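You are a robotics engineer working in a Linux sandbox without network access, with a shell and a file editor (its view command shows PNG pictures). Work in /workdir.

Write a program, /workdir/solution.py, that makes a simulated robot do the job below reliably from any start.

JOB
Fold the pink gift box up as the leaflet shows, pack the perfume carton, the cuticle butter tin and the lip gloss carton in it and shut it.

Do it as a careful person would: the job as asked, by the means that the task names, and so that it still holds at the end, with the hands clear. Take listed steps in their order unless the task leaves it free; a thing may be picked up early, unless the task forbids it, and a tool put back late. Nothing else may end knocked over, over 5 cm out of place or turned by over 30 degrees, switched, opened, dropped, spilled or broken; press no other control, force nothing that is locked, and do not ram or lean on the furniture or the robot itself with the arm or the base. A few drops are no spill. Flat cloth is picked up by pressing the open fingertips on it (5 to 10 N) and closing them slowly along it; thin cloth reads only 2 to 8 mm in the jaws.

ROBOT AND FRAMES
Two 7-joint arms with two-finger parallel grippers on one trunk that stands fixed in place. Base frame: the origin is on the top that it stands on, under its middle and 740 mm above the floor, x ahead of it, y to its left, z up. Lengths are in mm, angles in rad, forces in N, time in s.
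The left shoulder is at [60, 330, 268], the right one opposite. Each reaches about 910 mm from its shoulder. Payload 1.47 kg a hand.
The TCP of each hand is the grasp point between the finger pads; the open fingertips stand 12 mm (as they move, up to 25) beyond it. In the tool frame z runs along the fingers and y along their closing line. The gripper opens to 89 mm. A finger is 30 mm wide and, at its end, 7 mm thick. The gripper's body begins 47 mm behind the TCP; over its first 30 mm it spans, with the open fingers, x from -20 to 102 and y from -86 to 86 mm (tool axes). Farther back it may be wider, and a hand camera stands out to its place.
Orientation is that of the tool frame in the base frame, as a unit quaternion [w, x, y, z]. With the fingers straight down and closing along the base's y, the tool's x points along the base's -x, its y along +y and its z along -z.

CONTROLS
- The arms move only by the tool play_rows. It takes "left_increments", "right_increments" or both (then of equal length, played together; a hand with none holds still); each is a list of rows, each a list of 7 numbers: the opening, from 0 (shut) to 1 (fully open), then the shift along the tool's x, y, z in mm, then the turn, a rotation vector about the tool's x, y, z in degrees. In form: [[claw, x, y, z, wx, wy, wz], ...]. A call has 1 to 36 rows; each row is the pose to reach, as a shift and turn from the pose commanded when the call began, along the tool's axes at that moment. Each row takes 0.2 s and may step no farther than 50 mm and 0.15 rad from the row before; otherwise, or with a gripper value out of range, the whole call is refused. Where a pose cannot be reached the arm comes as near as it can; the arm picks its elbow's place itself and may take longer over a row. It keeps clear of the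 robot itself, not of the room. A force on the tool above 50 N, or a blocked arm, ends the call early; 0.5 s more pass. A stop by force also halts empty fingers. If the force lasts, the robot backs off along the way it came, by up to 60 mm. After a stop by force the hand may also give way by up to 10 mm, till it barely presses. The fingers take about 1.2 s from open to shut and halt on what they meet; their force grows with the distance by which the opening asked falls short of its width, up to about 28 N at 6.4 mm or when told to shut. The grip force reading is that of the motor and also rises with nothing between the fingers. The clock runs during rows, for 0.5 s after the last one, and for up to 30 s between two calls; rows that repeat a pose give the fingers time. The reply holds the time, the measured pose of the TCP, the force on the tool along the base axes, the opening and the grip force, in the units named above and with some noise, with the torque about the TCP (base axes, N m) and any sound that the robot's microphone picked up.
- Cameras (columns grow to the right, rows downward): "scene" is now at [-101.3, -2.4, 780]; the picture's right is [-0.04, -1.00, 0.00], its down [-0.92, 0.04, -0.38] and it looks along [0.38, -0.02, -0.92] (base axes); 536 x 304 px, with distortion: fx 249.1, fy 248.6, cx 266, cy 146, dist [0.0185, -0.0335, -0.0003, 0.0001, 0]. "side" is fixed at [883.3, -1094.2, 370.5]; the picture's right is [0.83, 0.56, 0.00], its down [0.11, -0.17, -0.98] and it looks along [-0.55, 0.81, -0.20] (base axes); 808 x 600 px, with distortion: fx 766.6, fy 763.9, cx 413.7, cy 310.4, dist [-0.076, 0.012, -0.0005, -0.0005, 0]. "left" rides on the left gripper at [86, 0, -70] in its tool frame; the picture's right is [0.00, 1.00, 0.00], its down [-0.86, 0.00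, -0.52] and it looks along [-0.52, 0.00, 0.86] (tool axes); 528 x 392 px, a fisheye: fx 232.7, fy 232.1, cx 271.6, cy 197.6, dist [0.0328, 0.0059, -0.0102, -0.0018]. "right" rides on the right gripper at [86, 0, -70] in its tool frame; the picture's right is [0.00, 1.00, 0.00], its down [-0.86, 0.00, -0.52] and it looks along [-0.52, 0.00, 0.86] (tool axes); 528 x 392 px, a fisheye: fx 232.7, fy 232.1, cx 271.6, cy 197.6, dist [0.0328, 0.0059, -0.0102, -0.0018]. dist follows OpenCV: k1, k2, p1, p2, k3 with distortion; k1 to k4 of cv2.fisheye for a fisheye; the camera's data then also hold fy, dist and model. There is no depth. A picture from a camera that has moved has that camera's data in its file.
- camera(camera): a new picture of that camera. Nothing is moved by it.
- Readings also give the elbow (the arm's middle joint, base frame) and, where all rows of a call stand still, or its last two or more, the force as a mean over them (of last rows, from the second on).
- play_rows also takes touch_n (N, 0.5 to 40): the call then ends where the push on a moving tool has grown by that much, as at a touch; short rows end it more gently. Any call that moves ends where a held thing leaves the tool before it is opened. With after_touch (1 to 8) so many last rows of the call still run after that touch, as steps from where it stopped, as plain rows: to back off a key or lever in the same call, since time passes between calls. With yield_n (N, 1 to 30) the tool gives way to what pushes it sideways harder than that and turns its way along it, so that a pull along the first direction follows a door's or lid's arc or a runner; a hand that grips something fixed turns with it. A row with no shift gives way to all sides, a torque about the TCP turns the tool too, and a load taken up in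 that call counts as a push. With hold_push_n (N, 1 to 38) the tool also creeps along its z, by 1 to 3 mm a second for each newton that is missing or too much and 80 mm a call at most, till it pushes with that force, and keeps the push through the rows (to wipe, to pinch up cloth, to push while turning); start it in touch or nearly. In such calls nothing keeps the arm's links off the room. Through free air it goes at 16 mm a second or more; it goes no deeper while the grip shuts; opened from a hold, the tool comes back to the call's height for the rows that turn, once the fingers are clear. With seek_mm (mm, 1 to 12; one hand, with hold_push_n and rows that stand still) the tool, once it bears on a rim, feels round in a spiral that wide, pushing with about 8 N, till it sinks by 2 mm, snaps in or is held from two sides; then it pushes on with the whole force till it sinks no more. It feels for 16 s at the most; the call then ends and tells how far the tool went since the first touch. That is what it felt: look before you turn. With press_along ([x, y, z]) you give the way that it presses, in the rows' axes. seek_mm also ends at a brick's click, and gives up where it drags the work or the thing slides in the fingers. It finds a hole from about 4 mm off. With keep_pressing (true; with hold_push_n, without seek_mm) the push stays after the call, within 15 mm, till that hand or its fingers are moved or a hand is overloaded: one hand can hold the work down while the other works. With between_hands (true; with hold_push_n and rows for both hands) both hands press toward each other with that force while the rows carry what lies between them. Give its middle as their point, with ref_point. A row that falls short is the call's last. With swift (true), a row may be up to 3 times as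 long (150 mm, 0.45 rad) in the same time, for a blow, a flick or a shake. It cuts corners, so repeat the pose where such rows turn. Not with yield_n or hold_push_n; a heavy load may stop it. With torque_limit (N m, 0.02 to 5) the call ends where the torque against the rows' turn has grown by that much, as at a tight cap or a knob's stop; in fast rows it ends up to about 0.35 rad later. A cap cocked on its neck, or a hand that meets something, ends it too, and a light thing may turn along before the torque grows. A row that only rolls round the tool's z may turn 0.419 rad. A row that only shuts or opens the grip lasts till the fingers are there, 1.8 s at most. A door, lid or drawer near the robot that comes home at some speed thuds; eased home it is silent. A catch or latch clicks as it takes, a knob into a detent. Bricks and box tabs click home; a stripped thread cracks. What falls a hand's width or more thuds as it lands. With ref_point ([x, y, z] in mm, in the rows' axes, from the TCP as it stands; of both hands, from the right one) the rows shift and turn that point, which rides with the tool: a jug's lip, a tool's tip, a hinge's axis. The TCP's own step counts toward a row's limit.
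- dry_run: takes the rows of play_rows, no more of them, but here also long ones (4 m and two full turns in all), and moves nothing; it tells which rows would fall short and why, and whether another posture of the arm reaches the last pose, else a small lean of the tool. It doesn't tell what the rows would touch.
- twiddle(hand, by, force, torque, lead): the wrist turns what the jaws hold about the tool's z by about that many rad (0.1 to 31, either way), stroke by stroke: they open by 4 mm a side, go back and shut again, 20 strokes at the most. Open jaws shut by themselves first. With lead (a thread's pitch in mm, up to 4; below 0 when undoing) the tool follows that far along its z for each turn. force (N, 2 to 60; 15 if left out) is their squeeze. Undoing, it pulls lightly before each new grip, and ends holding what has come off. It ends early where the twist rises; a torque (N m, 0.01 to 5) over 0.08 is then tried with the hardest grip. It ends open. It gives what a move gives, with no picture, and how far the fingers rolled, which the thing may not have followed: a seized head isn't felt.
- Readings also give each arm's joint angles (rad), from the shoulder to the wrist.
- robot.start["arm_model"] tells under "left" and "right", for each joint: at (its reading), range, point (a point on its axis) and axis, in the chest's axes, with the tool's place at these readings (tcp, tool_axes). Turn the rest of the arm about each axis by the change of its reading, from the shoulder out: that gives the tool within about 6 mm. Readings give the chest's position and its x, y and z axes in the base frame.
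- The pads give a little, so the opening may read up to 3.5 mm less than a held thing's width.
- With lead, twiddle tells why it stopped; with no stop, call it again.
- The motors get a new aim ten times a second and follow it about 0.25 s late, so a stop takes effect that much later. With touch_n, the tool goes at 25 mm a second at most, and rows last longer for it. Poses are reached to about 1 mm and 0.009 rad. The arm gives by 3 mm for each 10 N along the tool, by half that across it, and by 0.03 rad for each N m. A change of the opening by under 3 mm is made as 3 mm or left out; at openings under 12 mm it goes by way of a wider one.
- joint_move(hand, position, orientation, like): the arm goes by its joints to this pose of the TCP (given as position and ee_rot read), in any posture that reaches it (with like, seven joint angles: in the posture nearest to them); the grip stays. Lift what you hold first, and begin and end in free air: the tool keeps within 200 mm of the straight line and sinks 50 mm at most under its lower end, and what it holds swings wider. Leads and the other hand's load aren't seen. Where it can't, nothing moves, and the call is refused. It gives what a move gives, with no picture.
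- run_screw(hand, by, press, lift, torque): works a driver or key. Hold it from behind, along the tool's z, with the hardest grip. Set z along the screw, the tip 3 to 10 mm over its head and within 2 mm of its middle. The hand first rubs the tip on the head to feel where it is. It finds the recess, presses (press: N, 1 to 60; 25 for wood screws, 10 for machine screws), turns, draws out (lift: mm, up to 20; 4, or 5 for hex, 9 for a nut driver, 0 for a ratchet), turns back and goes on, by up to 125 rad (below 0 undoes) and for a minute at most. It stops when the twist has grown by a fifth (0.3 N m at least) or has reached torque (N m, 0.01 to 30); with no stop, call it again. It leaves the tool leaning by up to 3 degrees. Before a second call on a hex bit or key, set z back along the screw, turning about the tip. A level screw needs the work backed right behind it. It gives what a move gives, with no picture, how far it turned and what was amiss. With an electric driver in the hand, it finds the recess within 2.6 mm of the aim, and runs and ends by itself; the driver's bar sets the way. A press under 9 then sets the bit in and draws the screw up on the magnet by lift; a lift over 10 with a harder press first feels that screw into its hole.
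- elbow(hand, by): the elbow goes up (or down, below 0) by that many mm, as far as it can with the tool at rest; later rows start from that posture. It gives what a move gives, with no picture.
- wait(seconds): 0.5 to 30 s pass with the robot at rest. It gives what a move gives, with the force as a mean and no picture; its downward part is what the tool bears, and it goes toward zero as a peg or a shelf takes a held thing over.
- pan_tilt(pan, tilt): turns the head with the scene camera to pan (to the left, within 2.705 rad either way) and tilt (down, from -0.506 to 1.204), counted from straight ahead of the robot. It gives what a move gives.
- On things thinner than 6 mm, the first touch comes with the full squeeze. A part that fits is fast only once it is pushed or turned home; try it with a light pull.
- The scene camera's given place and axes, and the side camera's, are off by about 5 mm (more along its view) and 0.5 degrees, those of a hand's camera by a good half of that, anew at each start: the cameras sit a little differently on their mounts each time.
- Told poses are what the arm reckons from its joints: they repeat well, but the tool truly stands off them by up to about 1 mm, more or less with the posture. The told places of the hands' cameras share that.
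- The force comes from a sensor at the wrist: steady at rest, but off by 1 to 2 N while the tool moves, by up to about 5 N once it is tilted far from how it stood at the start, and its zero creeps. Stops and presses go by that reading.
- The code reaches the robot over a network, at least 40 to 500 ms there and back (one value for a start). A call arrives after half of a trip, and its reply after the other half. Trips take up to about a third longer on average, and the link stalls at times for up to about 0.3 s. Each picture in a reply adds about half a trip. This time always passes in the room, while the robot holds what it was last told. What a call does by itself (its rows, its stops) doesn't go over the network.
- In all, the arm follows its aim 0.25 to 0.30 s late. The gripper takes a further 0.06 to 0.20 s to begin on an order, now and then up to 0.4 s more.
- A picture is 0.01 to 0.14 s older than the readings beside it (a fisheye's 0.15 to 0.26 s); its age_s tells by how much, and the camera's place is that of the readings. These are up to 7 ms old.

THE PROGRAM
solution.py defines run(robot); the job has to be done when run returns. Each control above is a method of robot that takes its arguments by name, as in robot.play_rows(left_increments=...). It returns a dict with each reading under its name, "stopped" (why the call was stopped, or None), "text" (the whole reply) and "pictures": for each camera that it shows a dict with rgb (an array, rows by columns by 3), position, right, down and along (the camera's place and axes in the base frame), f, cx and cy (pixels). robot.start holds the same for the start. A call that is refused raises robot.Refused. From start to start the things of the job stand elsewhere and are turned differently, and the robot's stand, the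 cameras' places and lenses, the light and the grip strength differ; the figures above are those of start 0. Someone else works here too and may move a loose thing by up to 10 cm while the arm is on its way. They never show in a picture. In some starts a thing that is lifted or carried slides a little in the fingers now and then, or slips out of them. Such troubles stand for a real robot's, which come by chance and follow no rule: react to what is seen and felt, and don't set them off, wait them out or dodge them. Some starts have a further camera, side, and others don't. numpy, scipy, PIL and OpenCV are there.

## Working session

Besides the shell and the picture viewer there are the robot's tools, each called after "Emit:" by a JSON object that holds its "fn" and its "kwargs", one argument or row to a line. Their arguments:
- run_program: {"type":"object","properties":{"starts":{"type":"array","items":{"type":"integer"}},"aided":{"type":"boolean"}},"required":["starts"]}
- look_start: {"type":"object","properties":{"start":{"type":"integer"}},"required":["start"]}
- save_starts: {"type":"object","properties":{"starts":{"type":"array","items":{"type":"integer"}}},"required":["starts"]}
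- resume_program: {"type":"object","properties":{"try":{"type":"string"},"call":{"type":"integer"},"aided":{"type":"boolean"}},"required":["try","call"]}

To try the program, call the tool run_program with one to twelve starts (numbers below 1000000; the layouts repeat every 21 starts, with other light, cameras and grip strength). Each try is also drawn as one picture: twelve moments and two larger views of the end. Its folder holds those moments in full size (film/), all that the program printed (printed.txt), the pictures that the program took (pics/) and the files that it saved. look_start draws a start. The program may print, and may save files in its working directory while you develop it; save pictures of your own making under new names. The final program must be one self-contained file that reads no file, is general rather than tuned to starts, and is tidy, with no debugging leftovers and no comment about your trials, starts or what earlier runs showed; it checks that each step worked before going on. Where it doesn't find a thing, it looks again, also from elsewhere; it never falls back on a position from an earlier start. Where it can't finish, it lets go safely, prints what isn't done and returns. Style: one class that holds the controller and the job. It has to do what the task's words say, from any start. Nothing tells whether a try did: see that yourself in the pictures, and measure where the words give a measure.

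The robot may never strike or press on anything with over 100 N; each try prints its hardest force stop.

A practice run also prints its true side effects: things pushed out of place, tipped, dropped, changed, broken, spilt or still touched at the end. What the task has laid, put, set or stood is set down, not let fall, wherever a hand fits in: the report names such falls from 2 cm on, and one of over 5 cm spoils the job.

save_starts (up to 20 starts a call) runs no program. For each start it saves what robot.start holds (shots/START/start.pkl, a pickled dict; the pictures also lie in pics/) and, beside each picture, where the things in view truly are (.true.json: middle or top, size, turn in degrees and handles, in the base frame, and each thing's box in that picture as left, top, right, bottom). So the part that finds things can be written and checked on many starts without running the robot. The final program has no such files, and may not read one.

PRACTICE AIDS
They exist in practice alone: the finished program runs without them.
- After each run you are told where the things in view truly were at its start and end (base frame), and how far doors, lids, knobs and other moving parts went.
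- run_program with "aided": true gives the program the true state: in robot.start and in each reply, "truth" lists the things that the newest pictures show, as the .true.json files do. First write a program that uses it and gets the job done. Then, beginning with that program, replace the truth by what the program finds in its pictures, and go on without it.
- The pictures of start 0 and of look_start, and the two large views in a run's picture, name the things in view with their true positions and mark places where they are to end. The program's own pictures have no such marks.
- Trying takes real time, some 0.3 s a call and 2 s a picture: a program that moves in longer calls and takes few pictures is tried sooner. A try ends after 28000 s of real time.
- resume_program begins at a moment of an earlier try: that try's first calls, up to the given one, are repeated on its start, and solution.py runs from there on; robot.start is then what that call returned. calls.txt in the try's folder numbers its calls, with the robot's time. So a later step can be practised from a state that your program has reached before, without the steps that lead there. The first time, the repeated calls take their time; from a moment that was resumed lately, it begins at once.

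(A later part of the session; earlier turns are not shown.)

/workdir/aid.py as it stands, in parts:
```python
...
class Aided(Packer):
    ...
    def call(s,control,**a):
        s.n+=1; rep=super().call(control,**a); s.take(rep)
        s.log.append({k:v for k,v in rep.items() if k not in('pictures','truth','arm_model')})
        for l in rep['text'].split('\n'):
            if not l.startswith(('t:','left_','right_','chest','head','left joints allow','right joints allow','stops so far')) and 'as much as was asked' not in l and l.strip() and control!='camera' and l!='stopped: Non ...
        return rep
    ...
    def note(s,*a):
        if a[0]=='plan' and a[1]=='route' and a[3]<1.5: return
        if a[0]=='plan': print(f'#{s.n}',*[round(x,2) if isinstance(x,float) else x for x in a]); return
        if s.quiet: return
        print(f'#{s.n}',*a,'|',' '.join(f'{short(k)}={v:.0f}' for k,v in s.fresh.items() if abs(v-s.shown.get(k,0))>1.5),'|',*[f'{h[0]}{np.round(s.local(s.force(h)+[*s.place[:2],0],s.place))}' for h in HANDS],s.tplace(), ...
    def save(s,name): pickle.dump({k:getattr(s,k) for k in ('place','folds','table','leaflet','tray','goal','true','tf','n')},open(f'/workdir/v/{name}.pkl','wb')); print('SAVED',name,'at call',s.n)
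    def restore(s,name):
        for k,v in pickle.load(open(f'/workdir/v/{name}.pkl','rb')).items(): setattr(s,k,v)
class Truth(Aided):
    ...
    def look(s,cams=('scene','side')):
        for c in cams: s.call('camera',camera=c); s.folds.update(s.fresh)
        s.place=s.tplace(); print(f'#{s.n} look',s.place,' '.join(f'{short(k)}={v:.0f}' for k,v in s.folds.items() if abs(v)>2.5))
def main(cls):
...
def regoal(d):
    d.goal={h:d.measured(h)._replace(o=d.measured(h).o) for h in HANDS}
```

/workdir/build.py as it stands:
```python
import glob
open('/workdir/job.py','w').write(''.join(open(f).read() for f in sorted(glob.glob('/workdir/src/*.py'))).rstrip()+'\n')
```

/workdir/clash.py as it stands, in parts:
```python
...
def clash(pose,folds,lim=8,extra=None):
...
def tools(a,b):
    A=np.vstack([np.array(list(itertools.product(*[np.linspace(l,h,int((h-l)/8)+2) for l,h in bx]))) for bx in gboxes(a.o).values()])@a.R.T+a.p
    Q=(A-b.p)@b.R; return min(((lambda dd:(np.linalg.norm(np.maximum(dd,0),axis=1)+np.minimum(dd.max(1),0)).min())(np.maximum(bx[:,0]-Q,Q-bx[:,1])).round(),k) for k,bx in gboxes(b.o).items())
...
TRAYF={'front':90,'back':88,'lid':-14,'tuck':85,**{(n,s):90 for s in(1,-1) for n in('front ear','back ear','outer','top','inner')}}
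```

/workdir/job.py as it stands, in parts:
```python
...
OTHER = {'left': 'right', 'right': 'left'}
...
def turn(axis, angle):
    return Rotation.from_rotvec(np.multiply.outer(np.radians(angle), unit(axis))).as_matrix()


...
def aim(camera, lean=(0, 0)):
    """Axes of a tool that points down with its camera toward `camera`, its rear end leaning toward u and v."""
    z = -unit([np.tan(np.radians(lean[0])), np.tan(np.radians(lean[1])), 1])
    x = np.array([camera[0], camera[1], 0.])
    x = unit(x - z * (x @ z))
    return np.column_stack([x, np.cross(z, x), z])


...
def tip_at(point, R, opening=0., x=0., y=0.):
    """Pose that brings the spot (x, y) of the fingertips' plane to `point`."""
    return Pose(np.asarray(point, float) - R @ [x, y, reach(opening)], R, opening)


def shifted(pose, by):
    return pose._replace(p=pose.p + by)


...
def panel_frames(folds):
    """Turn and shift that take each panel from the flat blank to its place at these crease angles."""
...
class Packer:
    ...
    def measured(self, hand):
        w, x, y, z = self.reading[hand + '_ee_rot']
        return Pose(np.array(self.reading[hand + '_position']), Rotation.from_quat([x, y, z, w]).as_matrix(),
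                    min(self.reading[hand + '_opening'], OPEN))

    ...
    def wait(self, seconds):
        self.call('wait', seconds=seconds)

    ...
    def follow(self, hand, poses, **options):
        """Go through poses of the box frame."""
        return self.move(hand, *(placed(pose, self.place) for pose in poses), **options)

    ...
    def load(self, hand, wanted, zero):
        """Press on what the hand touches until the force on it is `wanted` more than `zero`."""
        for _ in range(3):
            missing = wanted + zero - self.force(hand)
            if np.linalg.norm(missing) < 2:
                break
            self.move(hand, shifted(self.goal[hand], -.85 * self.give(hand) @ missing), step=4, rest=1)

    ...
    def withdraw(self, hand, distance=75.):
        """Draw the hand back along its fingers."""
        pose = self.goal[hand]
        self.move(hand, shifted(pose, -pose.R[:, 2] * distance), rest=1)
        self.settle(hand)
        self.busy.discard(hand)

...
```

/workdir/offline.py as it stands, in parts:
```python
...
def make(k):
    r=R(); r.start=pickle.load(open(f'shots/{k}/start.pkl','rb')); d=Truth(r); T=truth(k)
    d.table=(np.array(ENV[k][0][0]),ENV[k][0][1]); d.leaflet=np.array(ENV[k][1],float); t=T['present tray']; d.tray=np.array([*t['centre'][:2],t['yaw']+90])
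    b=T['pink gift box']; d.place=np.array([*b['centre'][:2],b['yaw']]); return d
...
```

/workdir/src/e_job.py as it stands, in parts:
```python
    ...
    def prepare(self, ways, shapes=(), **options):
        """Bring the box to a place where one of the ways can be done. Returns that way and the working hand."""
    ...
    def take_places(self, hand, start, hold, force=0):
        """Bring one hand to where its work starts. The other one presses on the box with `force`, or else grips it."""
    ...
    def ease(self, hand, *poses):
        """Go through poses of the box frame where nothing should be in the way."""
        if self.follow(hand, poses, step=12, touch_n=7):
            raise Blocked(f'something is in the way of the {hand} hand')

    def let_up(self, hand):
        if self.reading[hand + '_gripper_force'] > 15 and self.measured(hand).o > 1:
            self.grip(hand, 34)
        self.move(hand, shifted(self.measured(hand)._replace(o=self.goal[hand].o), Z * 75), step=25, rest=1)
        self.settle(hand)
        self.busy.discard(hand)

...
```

```bash
cd /workdir && cat >> src/e_job.py <<'E'

    def shut_lid(self):
        """Straddle the lid's upper crease: one finger brings the lid down and the other steers the tuck flap in."""
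        keys = ((self.folds['lid'] - 12, 28, None), (0, 28, None), (18, 30, None), (35, 32, (92, 44)), (43, 35, (104, 42)),
                (50, 38, (110, 40)), (58, 42, (110, 38)), (66, 42, (105, 30)), (76, 34, None), (91, 16, None))
        ways = []
        for side in (1, -1):
            sweep = []
            for lid, behind, tuck in keys:
                frames = panel_frames({**self.folds, 'back': 90, 'lid': lid, 'tuck': tuck[0] if tuck else 88})
                rear = frames['lid'][0] @ [0, 221.4 - behind, 0] + frames['lid'][1]
                front = frames['tuck'][0] @ [0, 221.4 + tuck[1], 0] + frames['tuck'][1] if tuck else \\
                    rear - [0, 78 if lid < 60 else 62, 0]
                across = rear - front
                R = aim(-side * X, (0, -np.degrees(np.arctan2(across[2], across[1]))))
                sweep.append(tip_at((rear + front) / 2, R, np.linalg.norm(across)))
            ways += [dict(work=[shifted(sweep[0], Z * 45), *sweep], tag=(side, v),
                          hold=tip_at((side * 102, v, 62.5), aim(side * X, (side * 25, 0)))) for v in (-10,)]
        way, hand = self.prepare(ways)
        self.take_places(hand, way['work'][0], way['hold'], 20)
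        self.ease(hand, way['work'][1])
        for k, pose in enumerate(way['work'][2:]):
            self.follow(hand, [pose], step=8, rest=1)
            self.note('shut', k)
        self.wait(8)
        self.withdraw(hand, 50)
        self.note('released')
        self.let_up(OTHER[hand])
        self.folds.update(lid=90, tuck=90)
E
sed -i 's/if tuck else \\\\$/if tuck else \\/' src/e_job.py; python build.py; cat > t.py <<'E'
from clash import *
from offline import make,Stop
d=make(9); d.folds.update(TRAYF); d.folds.update({('wing',1):90,('wing',-1):90,'tuck':88})
def prep(ways,*a,**k):
    w=ways[0]
    for p,(L,T) in zip(w['work'][1:],((-14,88),(0,88),(18,88),(35,92),(43,104),(50,110),(58,110),(66,105),(76,100),(90,90))):
        f={**d.folds,'back':90,'lid':L,'tuck':T}
        print(L,p.p,round(p.o),clash(p,f,8),'| hold',clash(w['hold'],f,8),tools(p,w['hold']))
    raise Stop
d.prepare=prep
try: d.shut_lid()
except Stop: pass
E
python t.py; cat > solution.py <<'E'
import sys; sys.path.insert(0,'/workdir')
from aid import *
@main(Truth)
def run(d):
    d.restore('s9l'); regoal(d); d.n=427; d.look()
    d.shut_lid(); d.look(); d.save('s9m'); d.wait(20); d.look()
E
```

```text
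-14 [  0.   49.8 148.8] 78 tuck:kn-=-0 | hold o+:tip+=0 t+:tip+=0 i+:tip+=3 (np.float64(55.0), 'side')
0 [  0.   16.5 157.2] 78 lid:fin+=-0 tuck:fin+=-0 | hold o+:tip+=0 t+:tip+=0 i+:tip+=3 (np.float64(59.0), 'side')
18 [  0.   -6.6 152.1] 78 lid:tip+=0 | hold o+:tip+=0 t+:tip+=0 i+:tip+=3 (np.float64(57.0), 'side')
35 [  0.  -14.1 146.6] 56 lid:tip+=0 tuck:tip-=0 | hold o+:tip+=0 t+:tip+=0 i+:tip+=3 w+:tip-=5 (np.float64(54.0), 'side')
43 [  0.  -21.3 133.8] 50 lid:tip+=1 tuck:tip-=1 | hold o+:tip+=0 t+:tip+=0 i+:tip+=3 w+:tip+=5 (np.float64(48.0), 'side')
50 [  0.  -25.3 123.7] 47 lid:tip+=1 tuck:tip-=0 | hold o+:tip+=0 t+:tip+=0 i+:tip+=3 w+:tip+=5 (np.float64(44.0), 'side')
58 [  0.  -28.6 112.7] 48 lid:tip+=1 tuck:tip-=1 | hold o+:tip+=0 t+:tip+=0 i+:tip+=3 w+:tip+=5 (np.float64(41.0), 'side')
66 [  0.  -31.7 106.7] 47 lid:tip+=1 tuck:tip-=1 | hold o+:tip+=0 t+:tip+=0 i+:tip+=3 w+:tip-=5 (np.float64(40.0), 'side')
76 [  0.  -44.9 103.7] 62 lid:tip+=1 | hold o+:tip+=0 t+:tip+=0 i+:tip+=3 w+:tip+=5 (np.float64(39.0), 'side')
90 [  0.  -65.4  85.1] 62 lid:tip+=-2 | hold lid:tip+=6 o+:tip+=0 t+:tip+=0 i+:tip+=3 w+:tip+=6 (np.float64(39.0), 'side')
```

```bash
cd /workdir && sed -i "s/keys = ((self.folds\['lid'\] - 12, 28, None), (0, 28, None), (18, 30, None)/keys = ((self.folds['lid'] - 7, 18, None), (0, 22, None), (18, 28, None)/; s/frames\['lid'\]\[0\] @ \[0, 221.4 - behind, 0\]/frames['lid'][0] @ [-side * 15, 221.4 - behind, 0]/; s/frames\['tuck'\]\[0\] @ \[0, 221.4 + tuck\[1\], 0\]/frames['tuck'][0] @ [-side * 15, 221.4 + tuck[1], 0]/" src/e_job.py && python build.py
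```

```text
(no output)
```

Emit:
{"fn": "resume_program", "kwargs": {
  "try": "056_start9",
  "call": 427,
  "aided": true
}}

```text
start 9: the program ran to its end; ended at 1123 s after 40 calls; force stops 0; side effects: gift lid is still touched; gift flap is still touched; picture: runs/057_start9/film.png
truly, at the start (base frame, mm): pink gift box middle [184.0, -114.0, 2.0], turned 56.0 degrees; perfume carton middle [505.0, 158.0, 13.0], turned -65.0 degrees; pink gift box inside top [181.0, -111.0, 3.0], turned 56.0 degrees; cuticle butter tin middle [432.0, 125.0, 13.0], turned -65.0 degrees; lip gloss carton middle [569.0, 187.0, 13.0], turned -65.0 degrees; pink gift box right front ear middle [318.0, -66.0, 2.0], turned to -0.0 degrees (shut 90.0, open 0.0); present tray middle [496.0, 154.0, 5.0], turned -65.0 degrees; pink gift box front wall middle [255.0, -161.0, 2.0], turned to 0.0 degrees (shut 90.0, open 0.0); pink gift box right outer wall middle [254.0, -10.0, 2.0], turned to -0.0 degrees (shut 90.0, open 0.0); pink gift box right wall top middle [273.0, 19.0, 2.0], turned to 0.0 degrees (shut 90.0, open 0.0); pink gift box right inner wall middle [292.0, 48.0, 2.0], turned to 0.0 degrees (shut 90.0, open 0.0); pink gift box left front ear middle [191.0, -255.0, 2.0], turned to -0.0 degrees (shut 90.0, open 0.0); pink gift box right back ear middle [178.0, 28.0, 2.0], turned to 0.0 degrees (shut 90.0, open 0.0); pink gift box back wall middle [113.0, -66.0, 2.0], turned to -0.0 degrees (shut 90.0, open 0.0); pink gift box left outer wall middle [115.0, -218.0, 2.0], turned to -0.0 degrees (shut 90.0, open 0.0)
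truly, at the end (base frame, mm): pink gift box middle [190.0, -28.0, 2.0], turned 22.0 degrees; perfume carton middle [505.0, 158.0, 13.0], turned -65.0 degrees; cuticle butter tin middle [432.0, 125.0, 13.0], turned -65.0 degrees; lip gloss carton middle [569.0, 187.0, 13.0], turned -65.0 degrees; pink gift box tuck flap middle [201.0, -56.0, 126.0], turned to 100.1 degrees (shut 90.0, open 0.0); pink gift box lid middle [182.0, -9.0, 106.0], turned to 36.8 degrees (shut 90.0, open 0.0); pink gift box right lid wing middle [265.0, 5.0, 92.0], turned to 89.8 degrees (shut 90.0, open 0.0); pink gift box right wall top middle [273.0, 6.0, 64.0], turned to 92.5 degrees (shut 90.0, open 0.0); pink gift box left lid wing middle [112.0, -57.0, 92.0], turned to 89.1 degrees (shut 90.0, open 0.0); pink gift box right outer wall middle [276.0, 7.0, 33.0], turned to 89.6 degrees (shut 90.0, open 0.0); pink gift box right inner wall middle [270.0, 5.0, 33.0], turned to 86.8 degrees (shut 90.0, open 0.0); pink gift box left wall top middle [106.0, -62.0, 64.0], turned to 94.3 degrees (shut 90.0, open 0.0); pink gift box front wall middle [210.0, -78.0, 33.0], turned to 90.0 degrees (shut 90.0, open 0.0); pink gift box back wall middle [169.0, 22.0, 33.0], turned to 91.0 degrees (shut 90.0, open 0.0); pink gift box left inner wall middle [110.0, -61.0, 33.0], turned to 85.1 degrees (shut 90.0, open 0.0); pink gift box left front ear middle [118.0, -90.0, 32.0], turned to 89.5 degrees (shut 90.0, open 0.0)
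truly, parts that move: pink gift box right front ear turns from 90 (shut) to 0 (open) degrees: -0 at the start, -0 to -0 on the way, -0 at the end; pink gift box front wall turns from 90 (shut) to 0 (open) degrees: 0 at the start, 0 to 91.2 on the way, 90 at the end; pink gift box right outer wall turns from 90 (shut) to 0 (open) degrees: -0 at the start, -0 to 89.8 on the way, 89.6 at the end; pink gift box right wall top turns from 90 (shut) to 0 (open) degrees: 0 at the start, 0 to 94 on the way, 92.5 at the end; pink gift box right inner wall turns from 90 (shut) to 0 (open) degrees: 0 at the start, 0 to 86.8 on the way, 86.8 at the end; pink gift box left front ear turns from 90 (shut) to 0 (open) degrees: -0 at the start, -0 to 89.5 on the way, 89.5 at the end; pink gift box right back ear turns from 90 (shut) to 0 (open) degrees: 0 at the start, 0 to 0 on the way, 0 at the end; pink gift box back wall turns from 90 (shut) to 0 (open) degrees: -0 at the start, -0 to 91.2 on the way, 91 at the end
#429 look [259.  25.  30.] front=90 back=90 lid=-12 tuck=88 fe+=90 be+=90 o+=90 t+=94 i+=86 w+=90 fe-=90 be-=90 o-=90 t-=94 i-=85 w-=89
#429 plan 1.04 right [185.  25.  15.] (1, -10)
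#441 look [185.  24.  15.] front=90 back=90 lid=-12 tuck=88 fe+=90 be+=90 o+=90 t+=94 i+=86 w+=90 fe-=90 be-=90 o-=90 t-=94 i-=85 w-=89
#441 plan 0.24 right [185.  24.  15.] (1, -10)
#451 shut 0 | tuck=88 t+=94 o+=90 i+=86 w+=90 lid=-2 w-=89 t-=94 front=90 back=91 i-=85 | l[-1. -1. 19.] r[ 0.  1. -1.] [185.  24.  15.] 0
#452 shut 1 | lid=15 | l[-1. -1. 18.] r[1. 1. 1.] [185.  24.  15.] 0
#453 shut 2 | tuck=91 lid=21 | l[-1. -1. 18.] r[-2.  7.  7.] [186.  23.  16.] 0
#454 shut 3 | tuck=100 lid=27 | l[-0. -3. 18.] r[-4.  4. 15.] [186.  23.  16.] 0
#455 shut 4 | tuck=104 lid=32 | l[-0. -3. 17.] r[-5. -0. 20.] [186.  23.  16.] 0
#456 shut 5 | tuck=106 lid=37 fe-=90 | l[-0. -3. 17.] r[-6. -1. 22.] [186.  23.  16.] 0
#457 shut 6 | tuck=102 lid=40 | l[ 0. -3. 17.] r[-8. -3. 27.] [186.  23.  16.] 0
#458 shut 7 | tuck=71 lid=49 | l[-0. -0. 20.] r[-3.  6. 17.] [186.  23.  16.] 0
#459 shut 8 | tuck=56 lid=60 | l[ 1. -4. 18.] r[-3. 17. 21.] [188.  19.  17.] 0
   ! 461 stopped in row 3 (right hand): the held thing left the tool; the commanded pose is now the measured one
#461 released | tuck=101 lid=36 | l[-1. -1.  0.] r[ 0. -1.  0.] [192. -28.  21.] 0
#464 look [190. -28.  22.] front=90 back=91 lid=37 tuck=100 fe+=90 be+=90 o+=90 t+=93 i+=87 w+=90 fe-=90 be-=90 o-=90 t-=94 i-=85 w-=89
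SAVED s9m at call 464
#467 look [190. -28.  22.] front=90 back=91 lid=37 tuck=100 fe+=90 be+=90 o+=90 t+=92 i+=87 w+=90 fe-=90 be-=90 o-=90 t-=94 i-=85 w-=89
```

```bash
cd /workdir && ls runs/057_start9/film runs/057_start9/pics
```

```text
runs/057_start9/film:
00_804s.png
01_849s.png
02_894s.png
03_945s.png
04_996s.png
05_1018s.png
06_1018s.png
07_1045s.png
08_1101s.png
09_1101s.png
10_1122s.png
11_1123s.png

runs/057_start9/pics:
495_side.json
495_side.png
496_scene.json
496_scene.png
497_side.json
497_side.png
508_scene.json
508_scene.png
509_side.json
509_side.png
532_scene.json
532_scene.png
533_side.json
533_side.png
535_scene.json
535_scene.png
536_side.json
536_side.png
```

View /workdir/runs/057_start9/film.png

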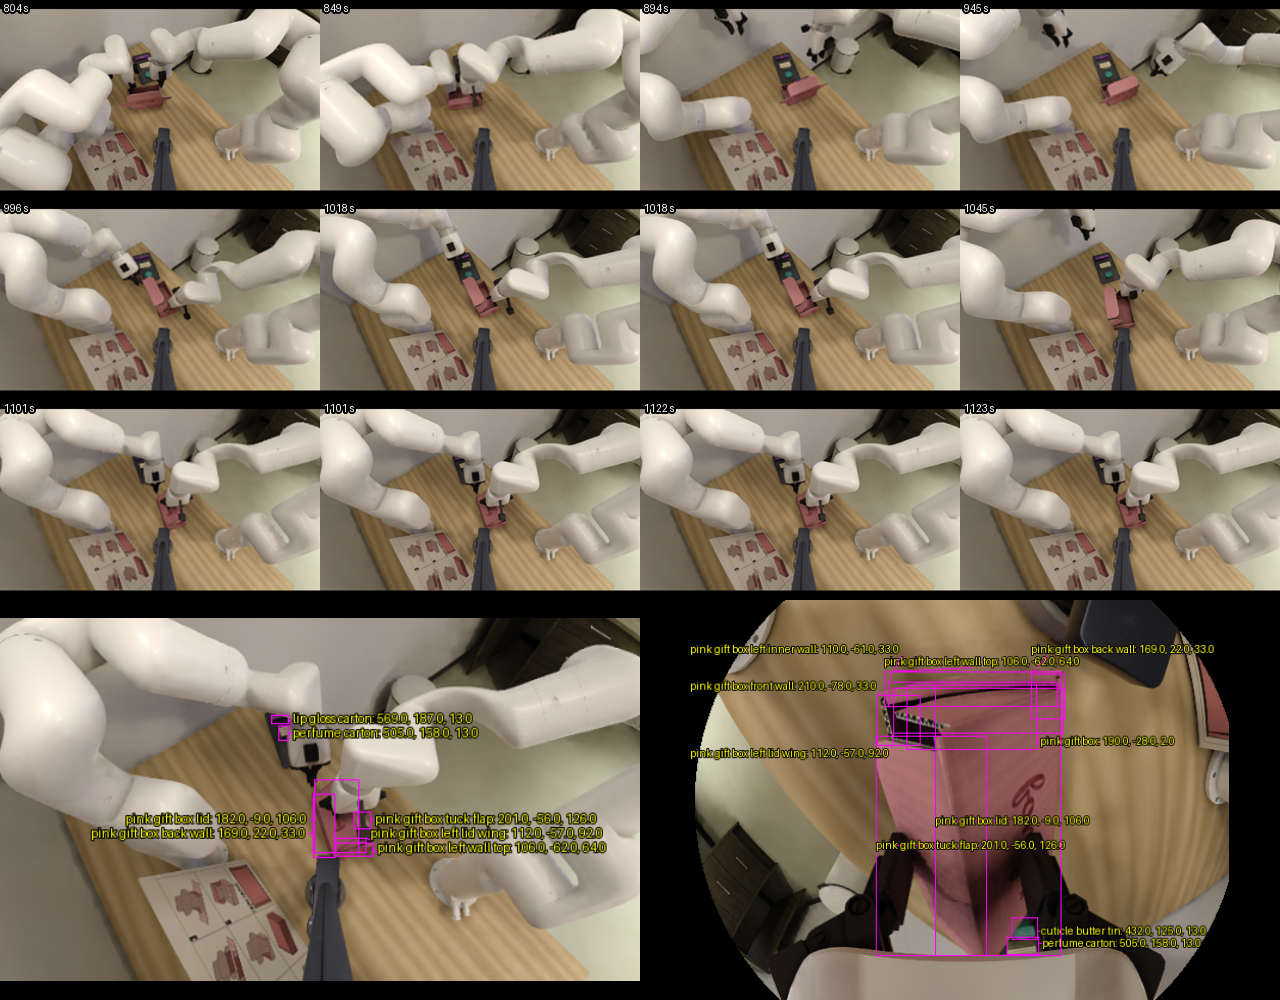

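```bash
cd /workdir && cat > t.py <<'E'
from clash import *
L=pickle.load(open('runs/057_start9/log.pkl','rb'))
F=[(-12,88),(-2,88),(15,88),(21,91),(27,100),(32,104),(37,106),(40,102),(49,71),(60,56)]
place=np.array([185,24,15.])
for r,(l,t) in zip(L[450-428:460-428],F):
    w,x,y,z=r['right_ee_rot']; R=Rotation.from_quat([x,y,z,w]).as_matrix(); B=turn(Z,place[2])
    p=Pose(B.T@(np.array(r['right_position'])-place*[1,1,0]),B.T@R,r['right_opening'])
    f={**TRAYF,'back':91,'lid':l,'tuck':t,('wing',1):90,('wing',-1):90}
    print(l,t,p.p,p.o,r['right_gripper_force'],B.T@r['right_moment']*10,B.T@r['right_wrist_force'],clash(p,f,10))
E
python t.py
```

```text
-12 88 [-14.9  44.3 162.1] 78.0 0.0 [ 0.7  0.6 -0.3] [ 0.4 -0.5 -0.5] lid:fin+=9 tuck:fin+=9
-2 88 [-15.2  17.  163.1] 78.0 1.1 [ 0.2  0.4 -0.1] [ 0.5  1.  -0.8] lid:fin+=-0 tuck:fin+=-0
15 88 [-15.4  -6.4 154.4] 78.3 1.8 [ 1.2  0.5 -0.1] [1.  1.5 1.3] lid:tip+=-0 tuck:fin+=7
21 91 [-15.3  -9.1 152.2] 65.2 23.4 [9.5 1.9 3.7] [-1.7  7.   6.9] lid:tip+=-2 tuck:tip-=1
27 100 [-14.9 -16.6 142.3] 61.2 26.4 [11.2  0.   2.8] [-3.9  3.9 15.4] lid:tip+=-1 tuck:tip-=1
32 104 [-14.9 -21.7 134. ] 60.3 24.2 [11.8 -0.8  1.7] [-4.8 -0.1 19.9] lid:tip+=-2 tuck:tip-=1
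37 106 [-14.6 -24.4 124.1] 60.9 25.0 [14.6 -0.9  0.2] [-6.5 -0.6 22.4] lid:tip+=-2 tuck:tip-=1
40 102 [-14.3 -26.8 120.3] 64.1 28.0 [17.1 -1.3  1.3] [-7.7 -2.9 26.8] lid:tip+=-1 tuck:tip-=1
49 71 [-14.  -36.7 114.1] 84.4 27.8 [17.4  0.1  2.2] [-3.1  5.7 16.8] lid:tip+=-2 tuck:tip-=1
60 56 [-12.1 -51.2 100.3] 90.8 27.2 [25.9  1.   8.5] [-2.8 17.2 21.2] lid:tip+=-3 tuck:tip-=5
```

```bash
cd /workdir && python - <<'E'
s=open('src/e_job.py').read()
a=s.index("    def shut_lid")
s=s[:a]+'''    def shut_lid(self):
        """Straddle the lid's upper crease: one finger brings the lid down and the other steers the tuck flap in."""
        keys = ((self.folds['lid'] - 7, 18, 78), (0, 20, 78), (18, 20, 78), (30, 20, 76), (36, 21, 66), (42, 26, (92, 32)),
                (46, 30, (102, 34)), (50, 34, (110, 36)), (54, 38, (111, 38)), (58, 42, (110, 38)), (62, 42, (108, 35)),
                (66, 42, (104, 30)), (71, 39, 54), (76, 34, 58), (83, 26, 60), (91, 16, 60))
        ways = []
        for side in (1, -1):
            sweep = []
            for lid, behind, tuck in keys:
                steered = isinstance(tuck, tuple)
                frames = panel_frames({**self.folds, 'back': 90, 'lid': lid, 'tuck': tuck[0] if steered else 88})
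                rear = frames['lid'][0] @ [-side * 15, 221.4 - behind, 0] + frames['lid'][1]
                front = frames['tuck'][0] @ [-side * 15, 221.4 + tuck[1], 0] + frames['tuck'][1] if steered else rear - Y * tuck
                across = rear - front
                R = aim(-side * X, (0, -np.degrees(np.arctan2(across[2], across[1]))))
                sweep.append(tip_at((rear + front) / 2, R, np.linalg.norm(across)))
            ways += [dict(work=[shifted(sweep[0], Z * 45), *sweep], tag=(side, v),
                          hold=tip_at((side * 102, v, 62.5), aim(side * X, (side * 25, 0)))) for v in (-10,)]
        way, hand = self.prepare(ways)
        self.take_places(hand, way['work'][0], way['hold'], 20)
        self.ease(hand, way['work'][1])
        for k, pose in enumerate(way['work'][2:]):
            self.follow(hand, [pose], step=8, rest=1)
            self.note('shut', keys[k + 1], self.reading[hand + '_gripper_force'])
        self.wait(8)
        self.withdraw(hand, 50)
        self.note('released')
        self.let_up(OTHER[hand])
        self.folds.update(lid=90, tuck=90)
'''
open('src/e_job.py','w').write(s)
E
python build.py; cat > solution.py <<'E'
import sys; sys.path.insert(0,'/workdir')
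from aid import *
@main(Truth)
def run(d):
    d.restore('s9l'); regoal(d); d.n=439; d.look()
    d.shut_lid(); d.look(); d.save('s9m'); d.wait(20); d.look()
E
```

```text
(no output)
```

Emit:
{"fn": "resume_program", "kwargs": {
  "try": "057_start9",
  "call": 439,
  "aided": true
}}

```text
start 9: the program ran to its end; ended at 1131 s after 34 calls; force stops 0; side effects: none; picture: runs/058_start9/film.png
truly, at the start (base frame, mm): pink gift box middle [184.0, -114.0, 2.0], turned 56.0 degrees; perfume carton middle [505.0, 158.0, 13.0], turned -65.0 degrees; pink gift box inside top [181.0, -111.0, 3.0], turned 56.0 degrees; cuticle butter tin middle [432.0, 125.0, 13.0], turned -65.0 degrees; lip gloss carton middle [569.0, 187.0, 13.0], turned -65.0 degrees; pink gift box right front ear middle [318.0, -66.0, 2.0], turned to -0.0 degrees (shut 90.0, open 0.0); present tray middle [496.0, 154.0, 5.0], turned -65.0 degrees; pink gift box front wall middle [255.0, -161.0, 2.0], turned to 0.0 degrees (shut 90.0, open 0.0); pink gift box right outer wall middle [254.0, -10.0, 2.0], turned to -0.0 degrees (shut 90.0, open 0.0); pink gift box right wall top middle [273.0, 19.0, 2.0], turned to 0.0 degrees (shut 90.0, open 0.0); pink gift box right inner wall middle [292.0, 48.0, 2.0], turned to 0.0 degrees (shut 90.0, open 0.0); pink gift box left front ear middle [191.0, -255.0, 2.0], turned to -0.0 degrees (shut 90.0, open 0.0); pink gift box right back ear middle [178.0, 28.0, 2.0], turned to 0.0 degrees (shut 90.0, open 0.0); pink gift box back wall middle [113.0, -66.0, 2.0], turned to -0.0 degrees (shut 90.0, open 0.0); pink gift box left outer wall middle [115.0, -218.0, 2.0], turned to -0.0 degrees (shut 90.0, open 0.0)
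truly, at the end (base frame, mm): pink gift box middle [184.0, 23.0, 2.0], turned 17.0 degrees; perfume carton middle [505.0, 158.0, 13.0], turned -65.0 degrees; cuticle butter tin middle [432.0, 125.0, 13.0], turned -65.0 degrees; lip gloss carton middle [569.0, 187.0, 13.0], turned -65.0 degrees; pink gift box tuck flap middle [198.0, -25.0, 61.0], turned to 101.0 degrees (shut 90.0, open 0.0); pink gift box right wall top middle [271.0, 49.0, 64.0], turned to 93.7 degrees (shut 90.0, open 0.0); pink gift box lid middle [184.0, 25.0, 77.0], turned to 75.3 degrees (shut 90.0, open 0.0); pink gift box right lid wing middle [264.0, 43.0, 54.0], turned to 89.9 degrees (shut 90.0, open 0.0); pink gift box front wall middle [200.0, -29.0, 33.0], turned to 89.2 degrees (shut 90.0, open 0.0); pink gift box right outer wall middle [274.0, 50.0, 33.0], turned to 89.6 degrees (shut 90.0, open 0.0); pink gift box left lid wing middle [106.0, -4.0, 54.0], turned to 89.2 degrees (shut 90.0, open 0.0); pink gift box left wall top middle [98.0, -3.0, 64.0], turned to 94.4 degrees (shut 90.0, open 0.0); pink gift box left inner wall middle [101.0, -2.0, 33.0], turned to 84.9 degrees (shut 90.0, open 0.0); pink gift box left outer wall middle [94.0, -4.0, 33.0], turned to 89.6 degrees (shut 90.0, open 0.0); pink gift box back wall middle [169.0, 74.0, 33.0], turned to 91.1 degrees (shut 90.0, open 0.0); present tray middle [496.0, 154.0, 5.0], turned -65.0 degrees
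truly, parts that move: pink gift box right front ear turns from 90 (shut) to 0 (open) degrees: -0 at the start, -0 to 89.5 on the way, 89.5 at the end; pink gift box front wall turns from 90 (shut) to 0 (open) degrees: 0 at the start, 0 to 90 on the way, 89.2 at the end; pink gift box right outer wall turns from 90 (shut) to 0 (open) degrees: -0 at the start, -0 to 89.6 on the way, 89.6 at the end; pink gift box right wall top turns from 90 (shut) to 0 (open) degrees: 0 at the start, 0 to 93.8 on the way, 93.7 at the end; pink gift box right inner wall turns from 90 (shut) to 0 (open) degrees: 0 at the start, 0 to 85.7 on the way, 85.7 at the end; pink gift box left front ear turns from 90 (shut) to 0 (open) degrees: -0 at the start, -0 to -0 on the way, -0 at the end; pink gift box right back ear turns from 90 (shut) to 0 (open) degrees: 0 at the start, 0 to 89.5 on the way, 89.5 at the end; pink gift box back wall turns from 90 (shut) to 0 (open) degrees: -0 at the start, -0 to 91.1 on the way, 91.1 at the end
#441 look [185.  24.  15.] front=90 back=90 lid=-12 tuck=88 fe+=90 be+=90 o+=90 t+=94 i+=86 w+=90 fe-=90 be-=90 o-=90 t-=94 i-=85 w-=89
#441 plan 0.24 right [185.  24.  15.] (1, -10)
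#451 shut (0, 20, 78) 0.7 | tuck=88 t+=94 o+=90 i+=86 fe+=90 w+=90 lid=-2 be+=90 w-=89 t-=94 front=90 | l[-1. -1. 20.] r[ 0.  1. -0.] [185.  25.  15.] 1
#452 shut (18, 20, 78) 0.4 | lid=15 | l[-1. -0. 21.] r[ 1.  1. -1.] [185.  24.  16.] 1
#453 shut (30, 20, 76) 1.1 | lid=27 | l[-1. -1. 21.] r[-1.  1.  2.] [185.  24.  16.] 0
#454 shut (36, 21, 66) 1.3 | lid=32 | l[-1. -0. 21.] r[-1.  1.  2.] [185.  24.  16.] 0
#455 shut (42, 26, (92, 32)) 1.0 | tuck=95 lid=38 | l[-1. -0. 21.] r[ 1. -0.  2.] [185.  24.  16.] 0
#456 shut (46, 30, (102, 34)) 1.0 | tuck=104 lid=42 | l[-1. -0. 21.] r[ 1. -0.  2.] [185.  24.  16.] 0
#457 shut (50, 34, (110, 36)) 1.2 | tuck=112 lid=47 | l[-1. -0. 20.] r[2. 0. 2.] [185.  24.  16.] 0
#458 shut (54, 38, (111, 38)) 0.8 | lid=50 | l[-1. -0. 21.] r[ 1. -0.  3.] [185.  24.  16.] 0
#459 shut (58, 42, (110, 38)) 1.4 | lid=54 | l[-1. -1. 20.] r[ 1. -1.  2.] [185.  24.  16.] 0
#460 shut (62, 42, (108, 35)) 2.5 | tuck=110 lid=58 | l[-1. -0. 20.] r[ 1. -0.  3.] [185.  24.  16.] 0
#461 shut (66, 42, (104, 30)) 1.3 | tuck=107 lid=61 | l[-1. -0. 20.] r[-0. -2.  4.] [185.  24.  16.] 0
#462 shut (71, 39, 54) 1.2 | tuck=105 lid=67 | l[-1. -1. 20.] r[-0.  1.  2.] [185.  24.  16.] 0
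#463 shut (76, 34, 58) 1.0 | tuck=103 lid=73 | l[-0. -1. 20.] r[1. 2. 2.] [185.  23.  16.] 0
#464 shut (83, 26, 60) 1.7 | tuck=98 lid=81 | l[-0. -1. 19.] r[1. 1. 2.] [185.  23.  16.] 0
#465 shut (91, 16, 60) 1.2 | tuck=90 lid=90 | l[-0. -0. 20.] r[1. 1. 2.] [185.  23.  16.] 0
#467 released | tuck=101 lid=75 | l[ 0. -1. 19.] r[ 1. -0. -0.] [185.  23.  16.] 0
#470 look [184.  23.  17.] front=89 back=90 lid=75 tuck=101 fe+=90 be+=90 o+=90 t+=94 i+=86 w+=90 fe-=90 be-=90 o-=90 t-=94 i-=85 w-=89
SAVED s9m at call 470
#473 look [184.  23.  17.] front=89 back=90 lid=75 tuck=101 fe+=90 be+=90 o+=90 t+=94 i+=86 w+=90 fe-=90 be-=90 o-=90 t-=94 i-=85 w-=89
```

```bash
cd /workdir; cat > solution.py <<'E'
import sys; sys.path.insert(0,'/workdir')
from aid import *
@main(Truth)
def run(d):
    d.restore('s9m'); regoal(d); d.n=470; d.look(); self=d; hand='right'
    R=aim(-X); p=tip_at((0,-38,90),R)
    d.follow(hand,[shifted(p,Z*30),shifted(p,Z*10)],rest=5); d.call('camera',camera='side')
    for z in (80,72,68,66,65,64,63,62,61,59,57):
        d.follow(hand,[tip_at((0,-38,z),R)],step=5,rest=1); d.note('z',z,d.fresh.get('lid'),d.measured(hand).p[2]-24.6)
    d.wait(8); d.withdraw(hand,50); d.note('rel'); d.wait(10); d.look()
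E
```

```text
(no output)
```

Emit:
{"fn": "resume_program", "kwargs": {
  "try": "058_start9",
  "call": 470,
  "aided": true
}}

```text
start 9: the program ran to its end; ended at 1146 s after 20 calls; force stops 0; side effects: none; picture: runs/059_start9/film.png
truly, at the start (base frame, mm): pink gift box middle [184.0, -114.0, 2.0], turned 56.0 degrees; perfume carton middle [505.0, 158.0, 13.0], turned -65.0 degrees; pink gift box inside top [181.0, -111.0, 3.0], turned 56.0 degrees; cuticle butter tin middle [432.0, 125.0, 13.0], turned -65.0 degrees; lip gloss carton middle [569.0, 187.0, 13.0], turned -65.0 degrees; pink gift box right front ear middle [318.0, -66.0, 2.0], turned to -0.0 degrees (shut 90.0, open 0.0); present tray middle [496.0, 154.0, 5.0], turned -65.0 degrees; pink gift box front wall middle [255.0, -161.0, 2.0], turned to 0.0 degrees (shut 90.0, open 0.0); pink gift box right outer wall middle [254.0, -10.0, 2.0], turned to -0.0 degrees (shut 90.0, open 0.0); pink gift box right wall top middle [273.0, 19.0, 2.0], turned to 0.0 degrees (shut 90.0, open 0.0); pink gift box right inner wall middle [292.0, 48.0, 2.0], turned to 0.0 degrees (shut 90.0, open 0.0); pink gift box left front ear middle [191.0, -255.0, 2.0], turned to -0.0 degrees (shut 90.0, open 0.0); pink gift box right back ear middle [178.0, 28.0, 2.0], turned to 0.0 degrees (shut 90.0, open 0.0); pink gift box back wall middle [113.0, -66.0, 2.0], turned to -0.0 degrees (shut 90.0, open 0.0); pink gift box left outer wall middle [115.0, -218.0, 2.0], turned to -0.0 degrees (shut 90.0, open 0.0)
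truly, at the end (base frame, mm): pink gift box middle [184.0, 23.0, 2.0], turned 17.0 degrees; perfume carton middle [505.0, 158.0, 13.0], turned -65.0 degrees; pink gift box inside top [183.0, 27.0, 3.0], turned 17.0 degrees; cuticle butter tin middle [432.0, 125.0, 13.0], turned -65.0 degrees; lip gloss carton middle [569.0, 187.0, 13.0], turned -65.0 degrees; pink gift box lid middle [184.0, 24.0, 62.0], turned to 91.3 degrees (shut 90.0, open 0.0); pink gift box right wall top middle [271.0, 49.0, 64.0], turned to 93.6 degrees (shut 90.0, open 0.0); pink gift box front wall middle [200.0, -29.0, 33.0], turned to 89.4 degrees (shut 90.0, open 0.0); pink gift box tuck flap middle [199.0, -26.0, 32.0], turned to 88.2 degrees (shut 90.0, open 0.0); pink gift box right lid wing middle [263.0, 48.0, 39.0], turned to 89.8 degrees (shut 90.0, open 0.0); pink gift box right outer wall middle [274.0, 50.0, 33.0], turned to 89.6 degrees (shut 90.0, open 0.0); pink gift box left wall top middle [98.0, -2.0, 64.0], turned to 94.4 degrees (shut 90.0, open 0.0); pink gift box right inner wall middle [267.0, 48.0, 33.0], turned to 85.7 degrees (shut 90.0, open 0.0); pink gift box left lid wing middle [105.0, 1.0, 39.0], turned to 89.2 degrees (shut 90.0, open 0.0); pink gift box back wall middle [169.0, 74.0, 33.0], turned to 91.1 degrees (shut 90.0, open 0.0); pink gift box left inner wall middle [102.0, -1.0, 33.0], turned to 84.9 degrees (shut 90.0, open 0.0)
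truly, parts that move: pink gift box right front ear turns from 90 (shut) to 0 (open) degrees: -0 at the start, -0 to -0 on the way, -0 at the end; pink gift box front wall turns from 90 (shut) to 0 (open) degrees: 0 at the start, 0 to 90 on the way, 89.4 at the end; pink gift box right outer wall turns from 90 (shut) to 0 (open) degrees: -0 at the start, -0 to 89.6 on the way, 89.6 at the end; pink gift box right wall top turns from 90 (shut) to 0 (open) degrees: 0 at the start, 0 to 93.8 on the way, 93.6 at the end; pink gift box right inner wall turns from 90 (shut) to 0 (open) degrees: 0 at the start, 0 to 85.7 on the way, 85.7 at the end; pink gift box left front ear turns from 90 (shut) to 0 (open) degrees: -0 at the start, -0 to 89.5 on the way, 89.5 at the end; pink gift box right back ear turns from 90 (shut) to 0 (open) degrees: 0 at the start, 0 to 0 on the way, 0 at the end; pink gift box back wall turns from 90 (shut) to 0 (open) degrees: -0 at the start, -0 to 91.2 on the way, 91.1 at the end
#472 look [184.  23.  17.] front=89 back=90 lid=75 tuck=101 fe+=90 be+=90 o+=90 t+=94 i+=86 w+=90 fe-=90 be-=90 o-=90 t-=94 i-=85 w-=89
#475 z 80 80.5 79.80000000000001 | lid=80 tuck=98 front=89 t+=94 w+=90 w-=89 t-=94 fe-=90 back=91 o+=90 i-=85 | l[-1. -0. -0.] r[ 1. -1. -0.] [184.  23.  17.] 0
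#476 z 72 85.0 72.30000000000001 | lid=85 tuck=94 | l[-1. -0. -0.] r[ 0. -0.  1.] [184.  23.  17.] 0
#477 z 68 87.4 68.4 | lid=87 tuck=92 o-=90 | l[-1. -0. -0.] r[ 1. -1.  0.] [184.  23.  17.] 0
#478 z 66 88.4 66.6 |  | l[-1. -0. -0.] r[ 1. -0.  1.] [184.  23.  17.] 0
#479 z 65 89.1 65.30000000000001 |  | l[-1. -0. -0.] r[ 1. -0.  2.] [184.  23.  17.] 0
#480 z 64 89.9 64.1 |  | l[-1. -0. -0.] r[ 1. -0.  1.] [184.  23.  17.] 0
#481 z 63 90.4 63.49999999999999 |  | l[-1. -0. -0.] r[ 1. -0.  1.] [184.  23.  17.] 0
#482 z 62 91.0 62.4 |  | l[-1. -0. -0.] r[-0. -0.  2.] [184.  23.  17.] 0
#483 z 61 91.4 61.699999999999996 |  | l[-1.  0. -0.] r[-0. -1.  3.] [184.  23.  17.] 0
#484 z 59 91.5 61.49999999999999 |  | l[-1. -0. -0.] r[-2. -4.  9.] [184.  23.  17.] 0
#485 z 57 91.5 61.4 |  | l[-1. -0. -0.] r[-3. -5. 12.] [184.  23.  17.] 0
#487 rel |  | l[-0. -0.  0.] r[ 0. -0. -1.] [184.  23.  17.] 0
#490 look [184.  23.  17.] front=89 back=91 lid=91 tuck=88 fe+=90 be+=90 o+=90 t+=94 i+=86 w+=90 fe-=90 be-=90 o-=90 t-=94 i-=85 w-=89
```

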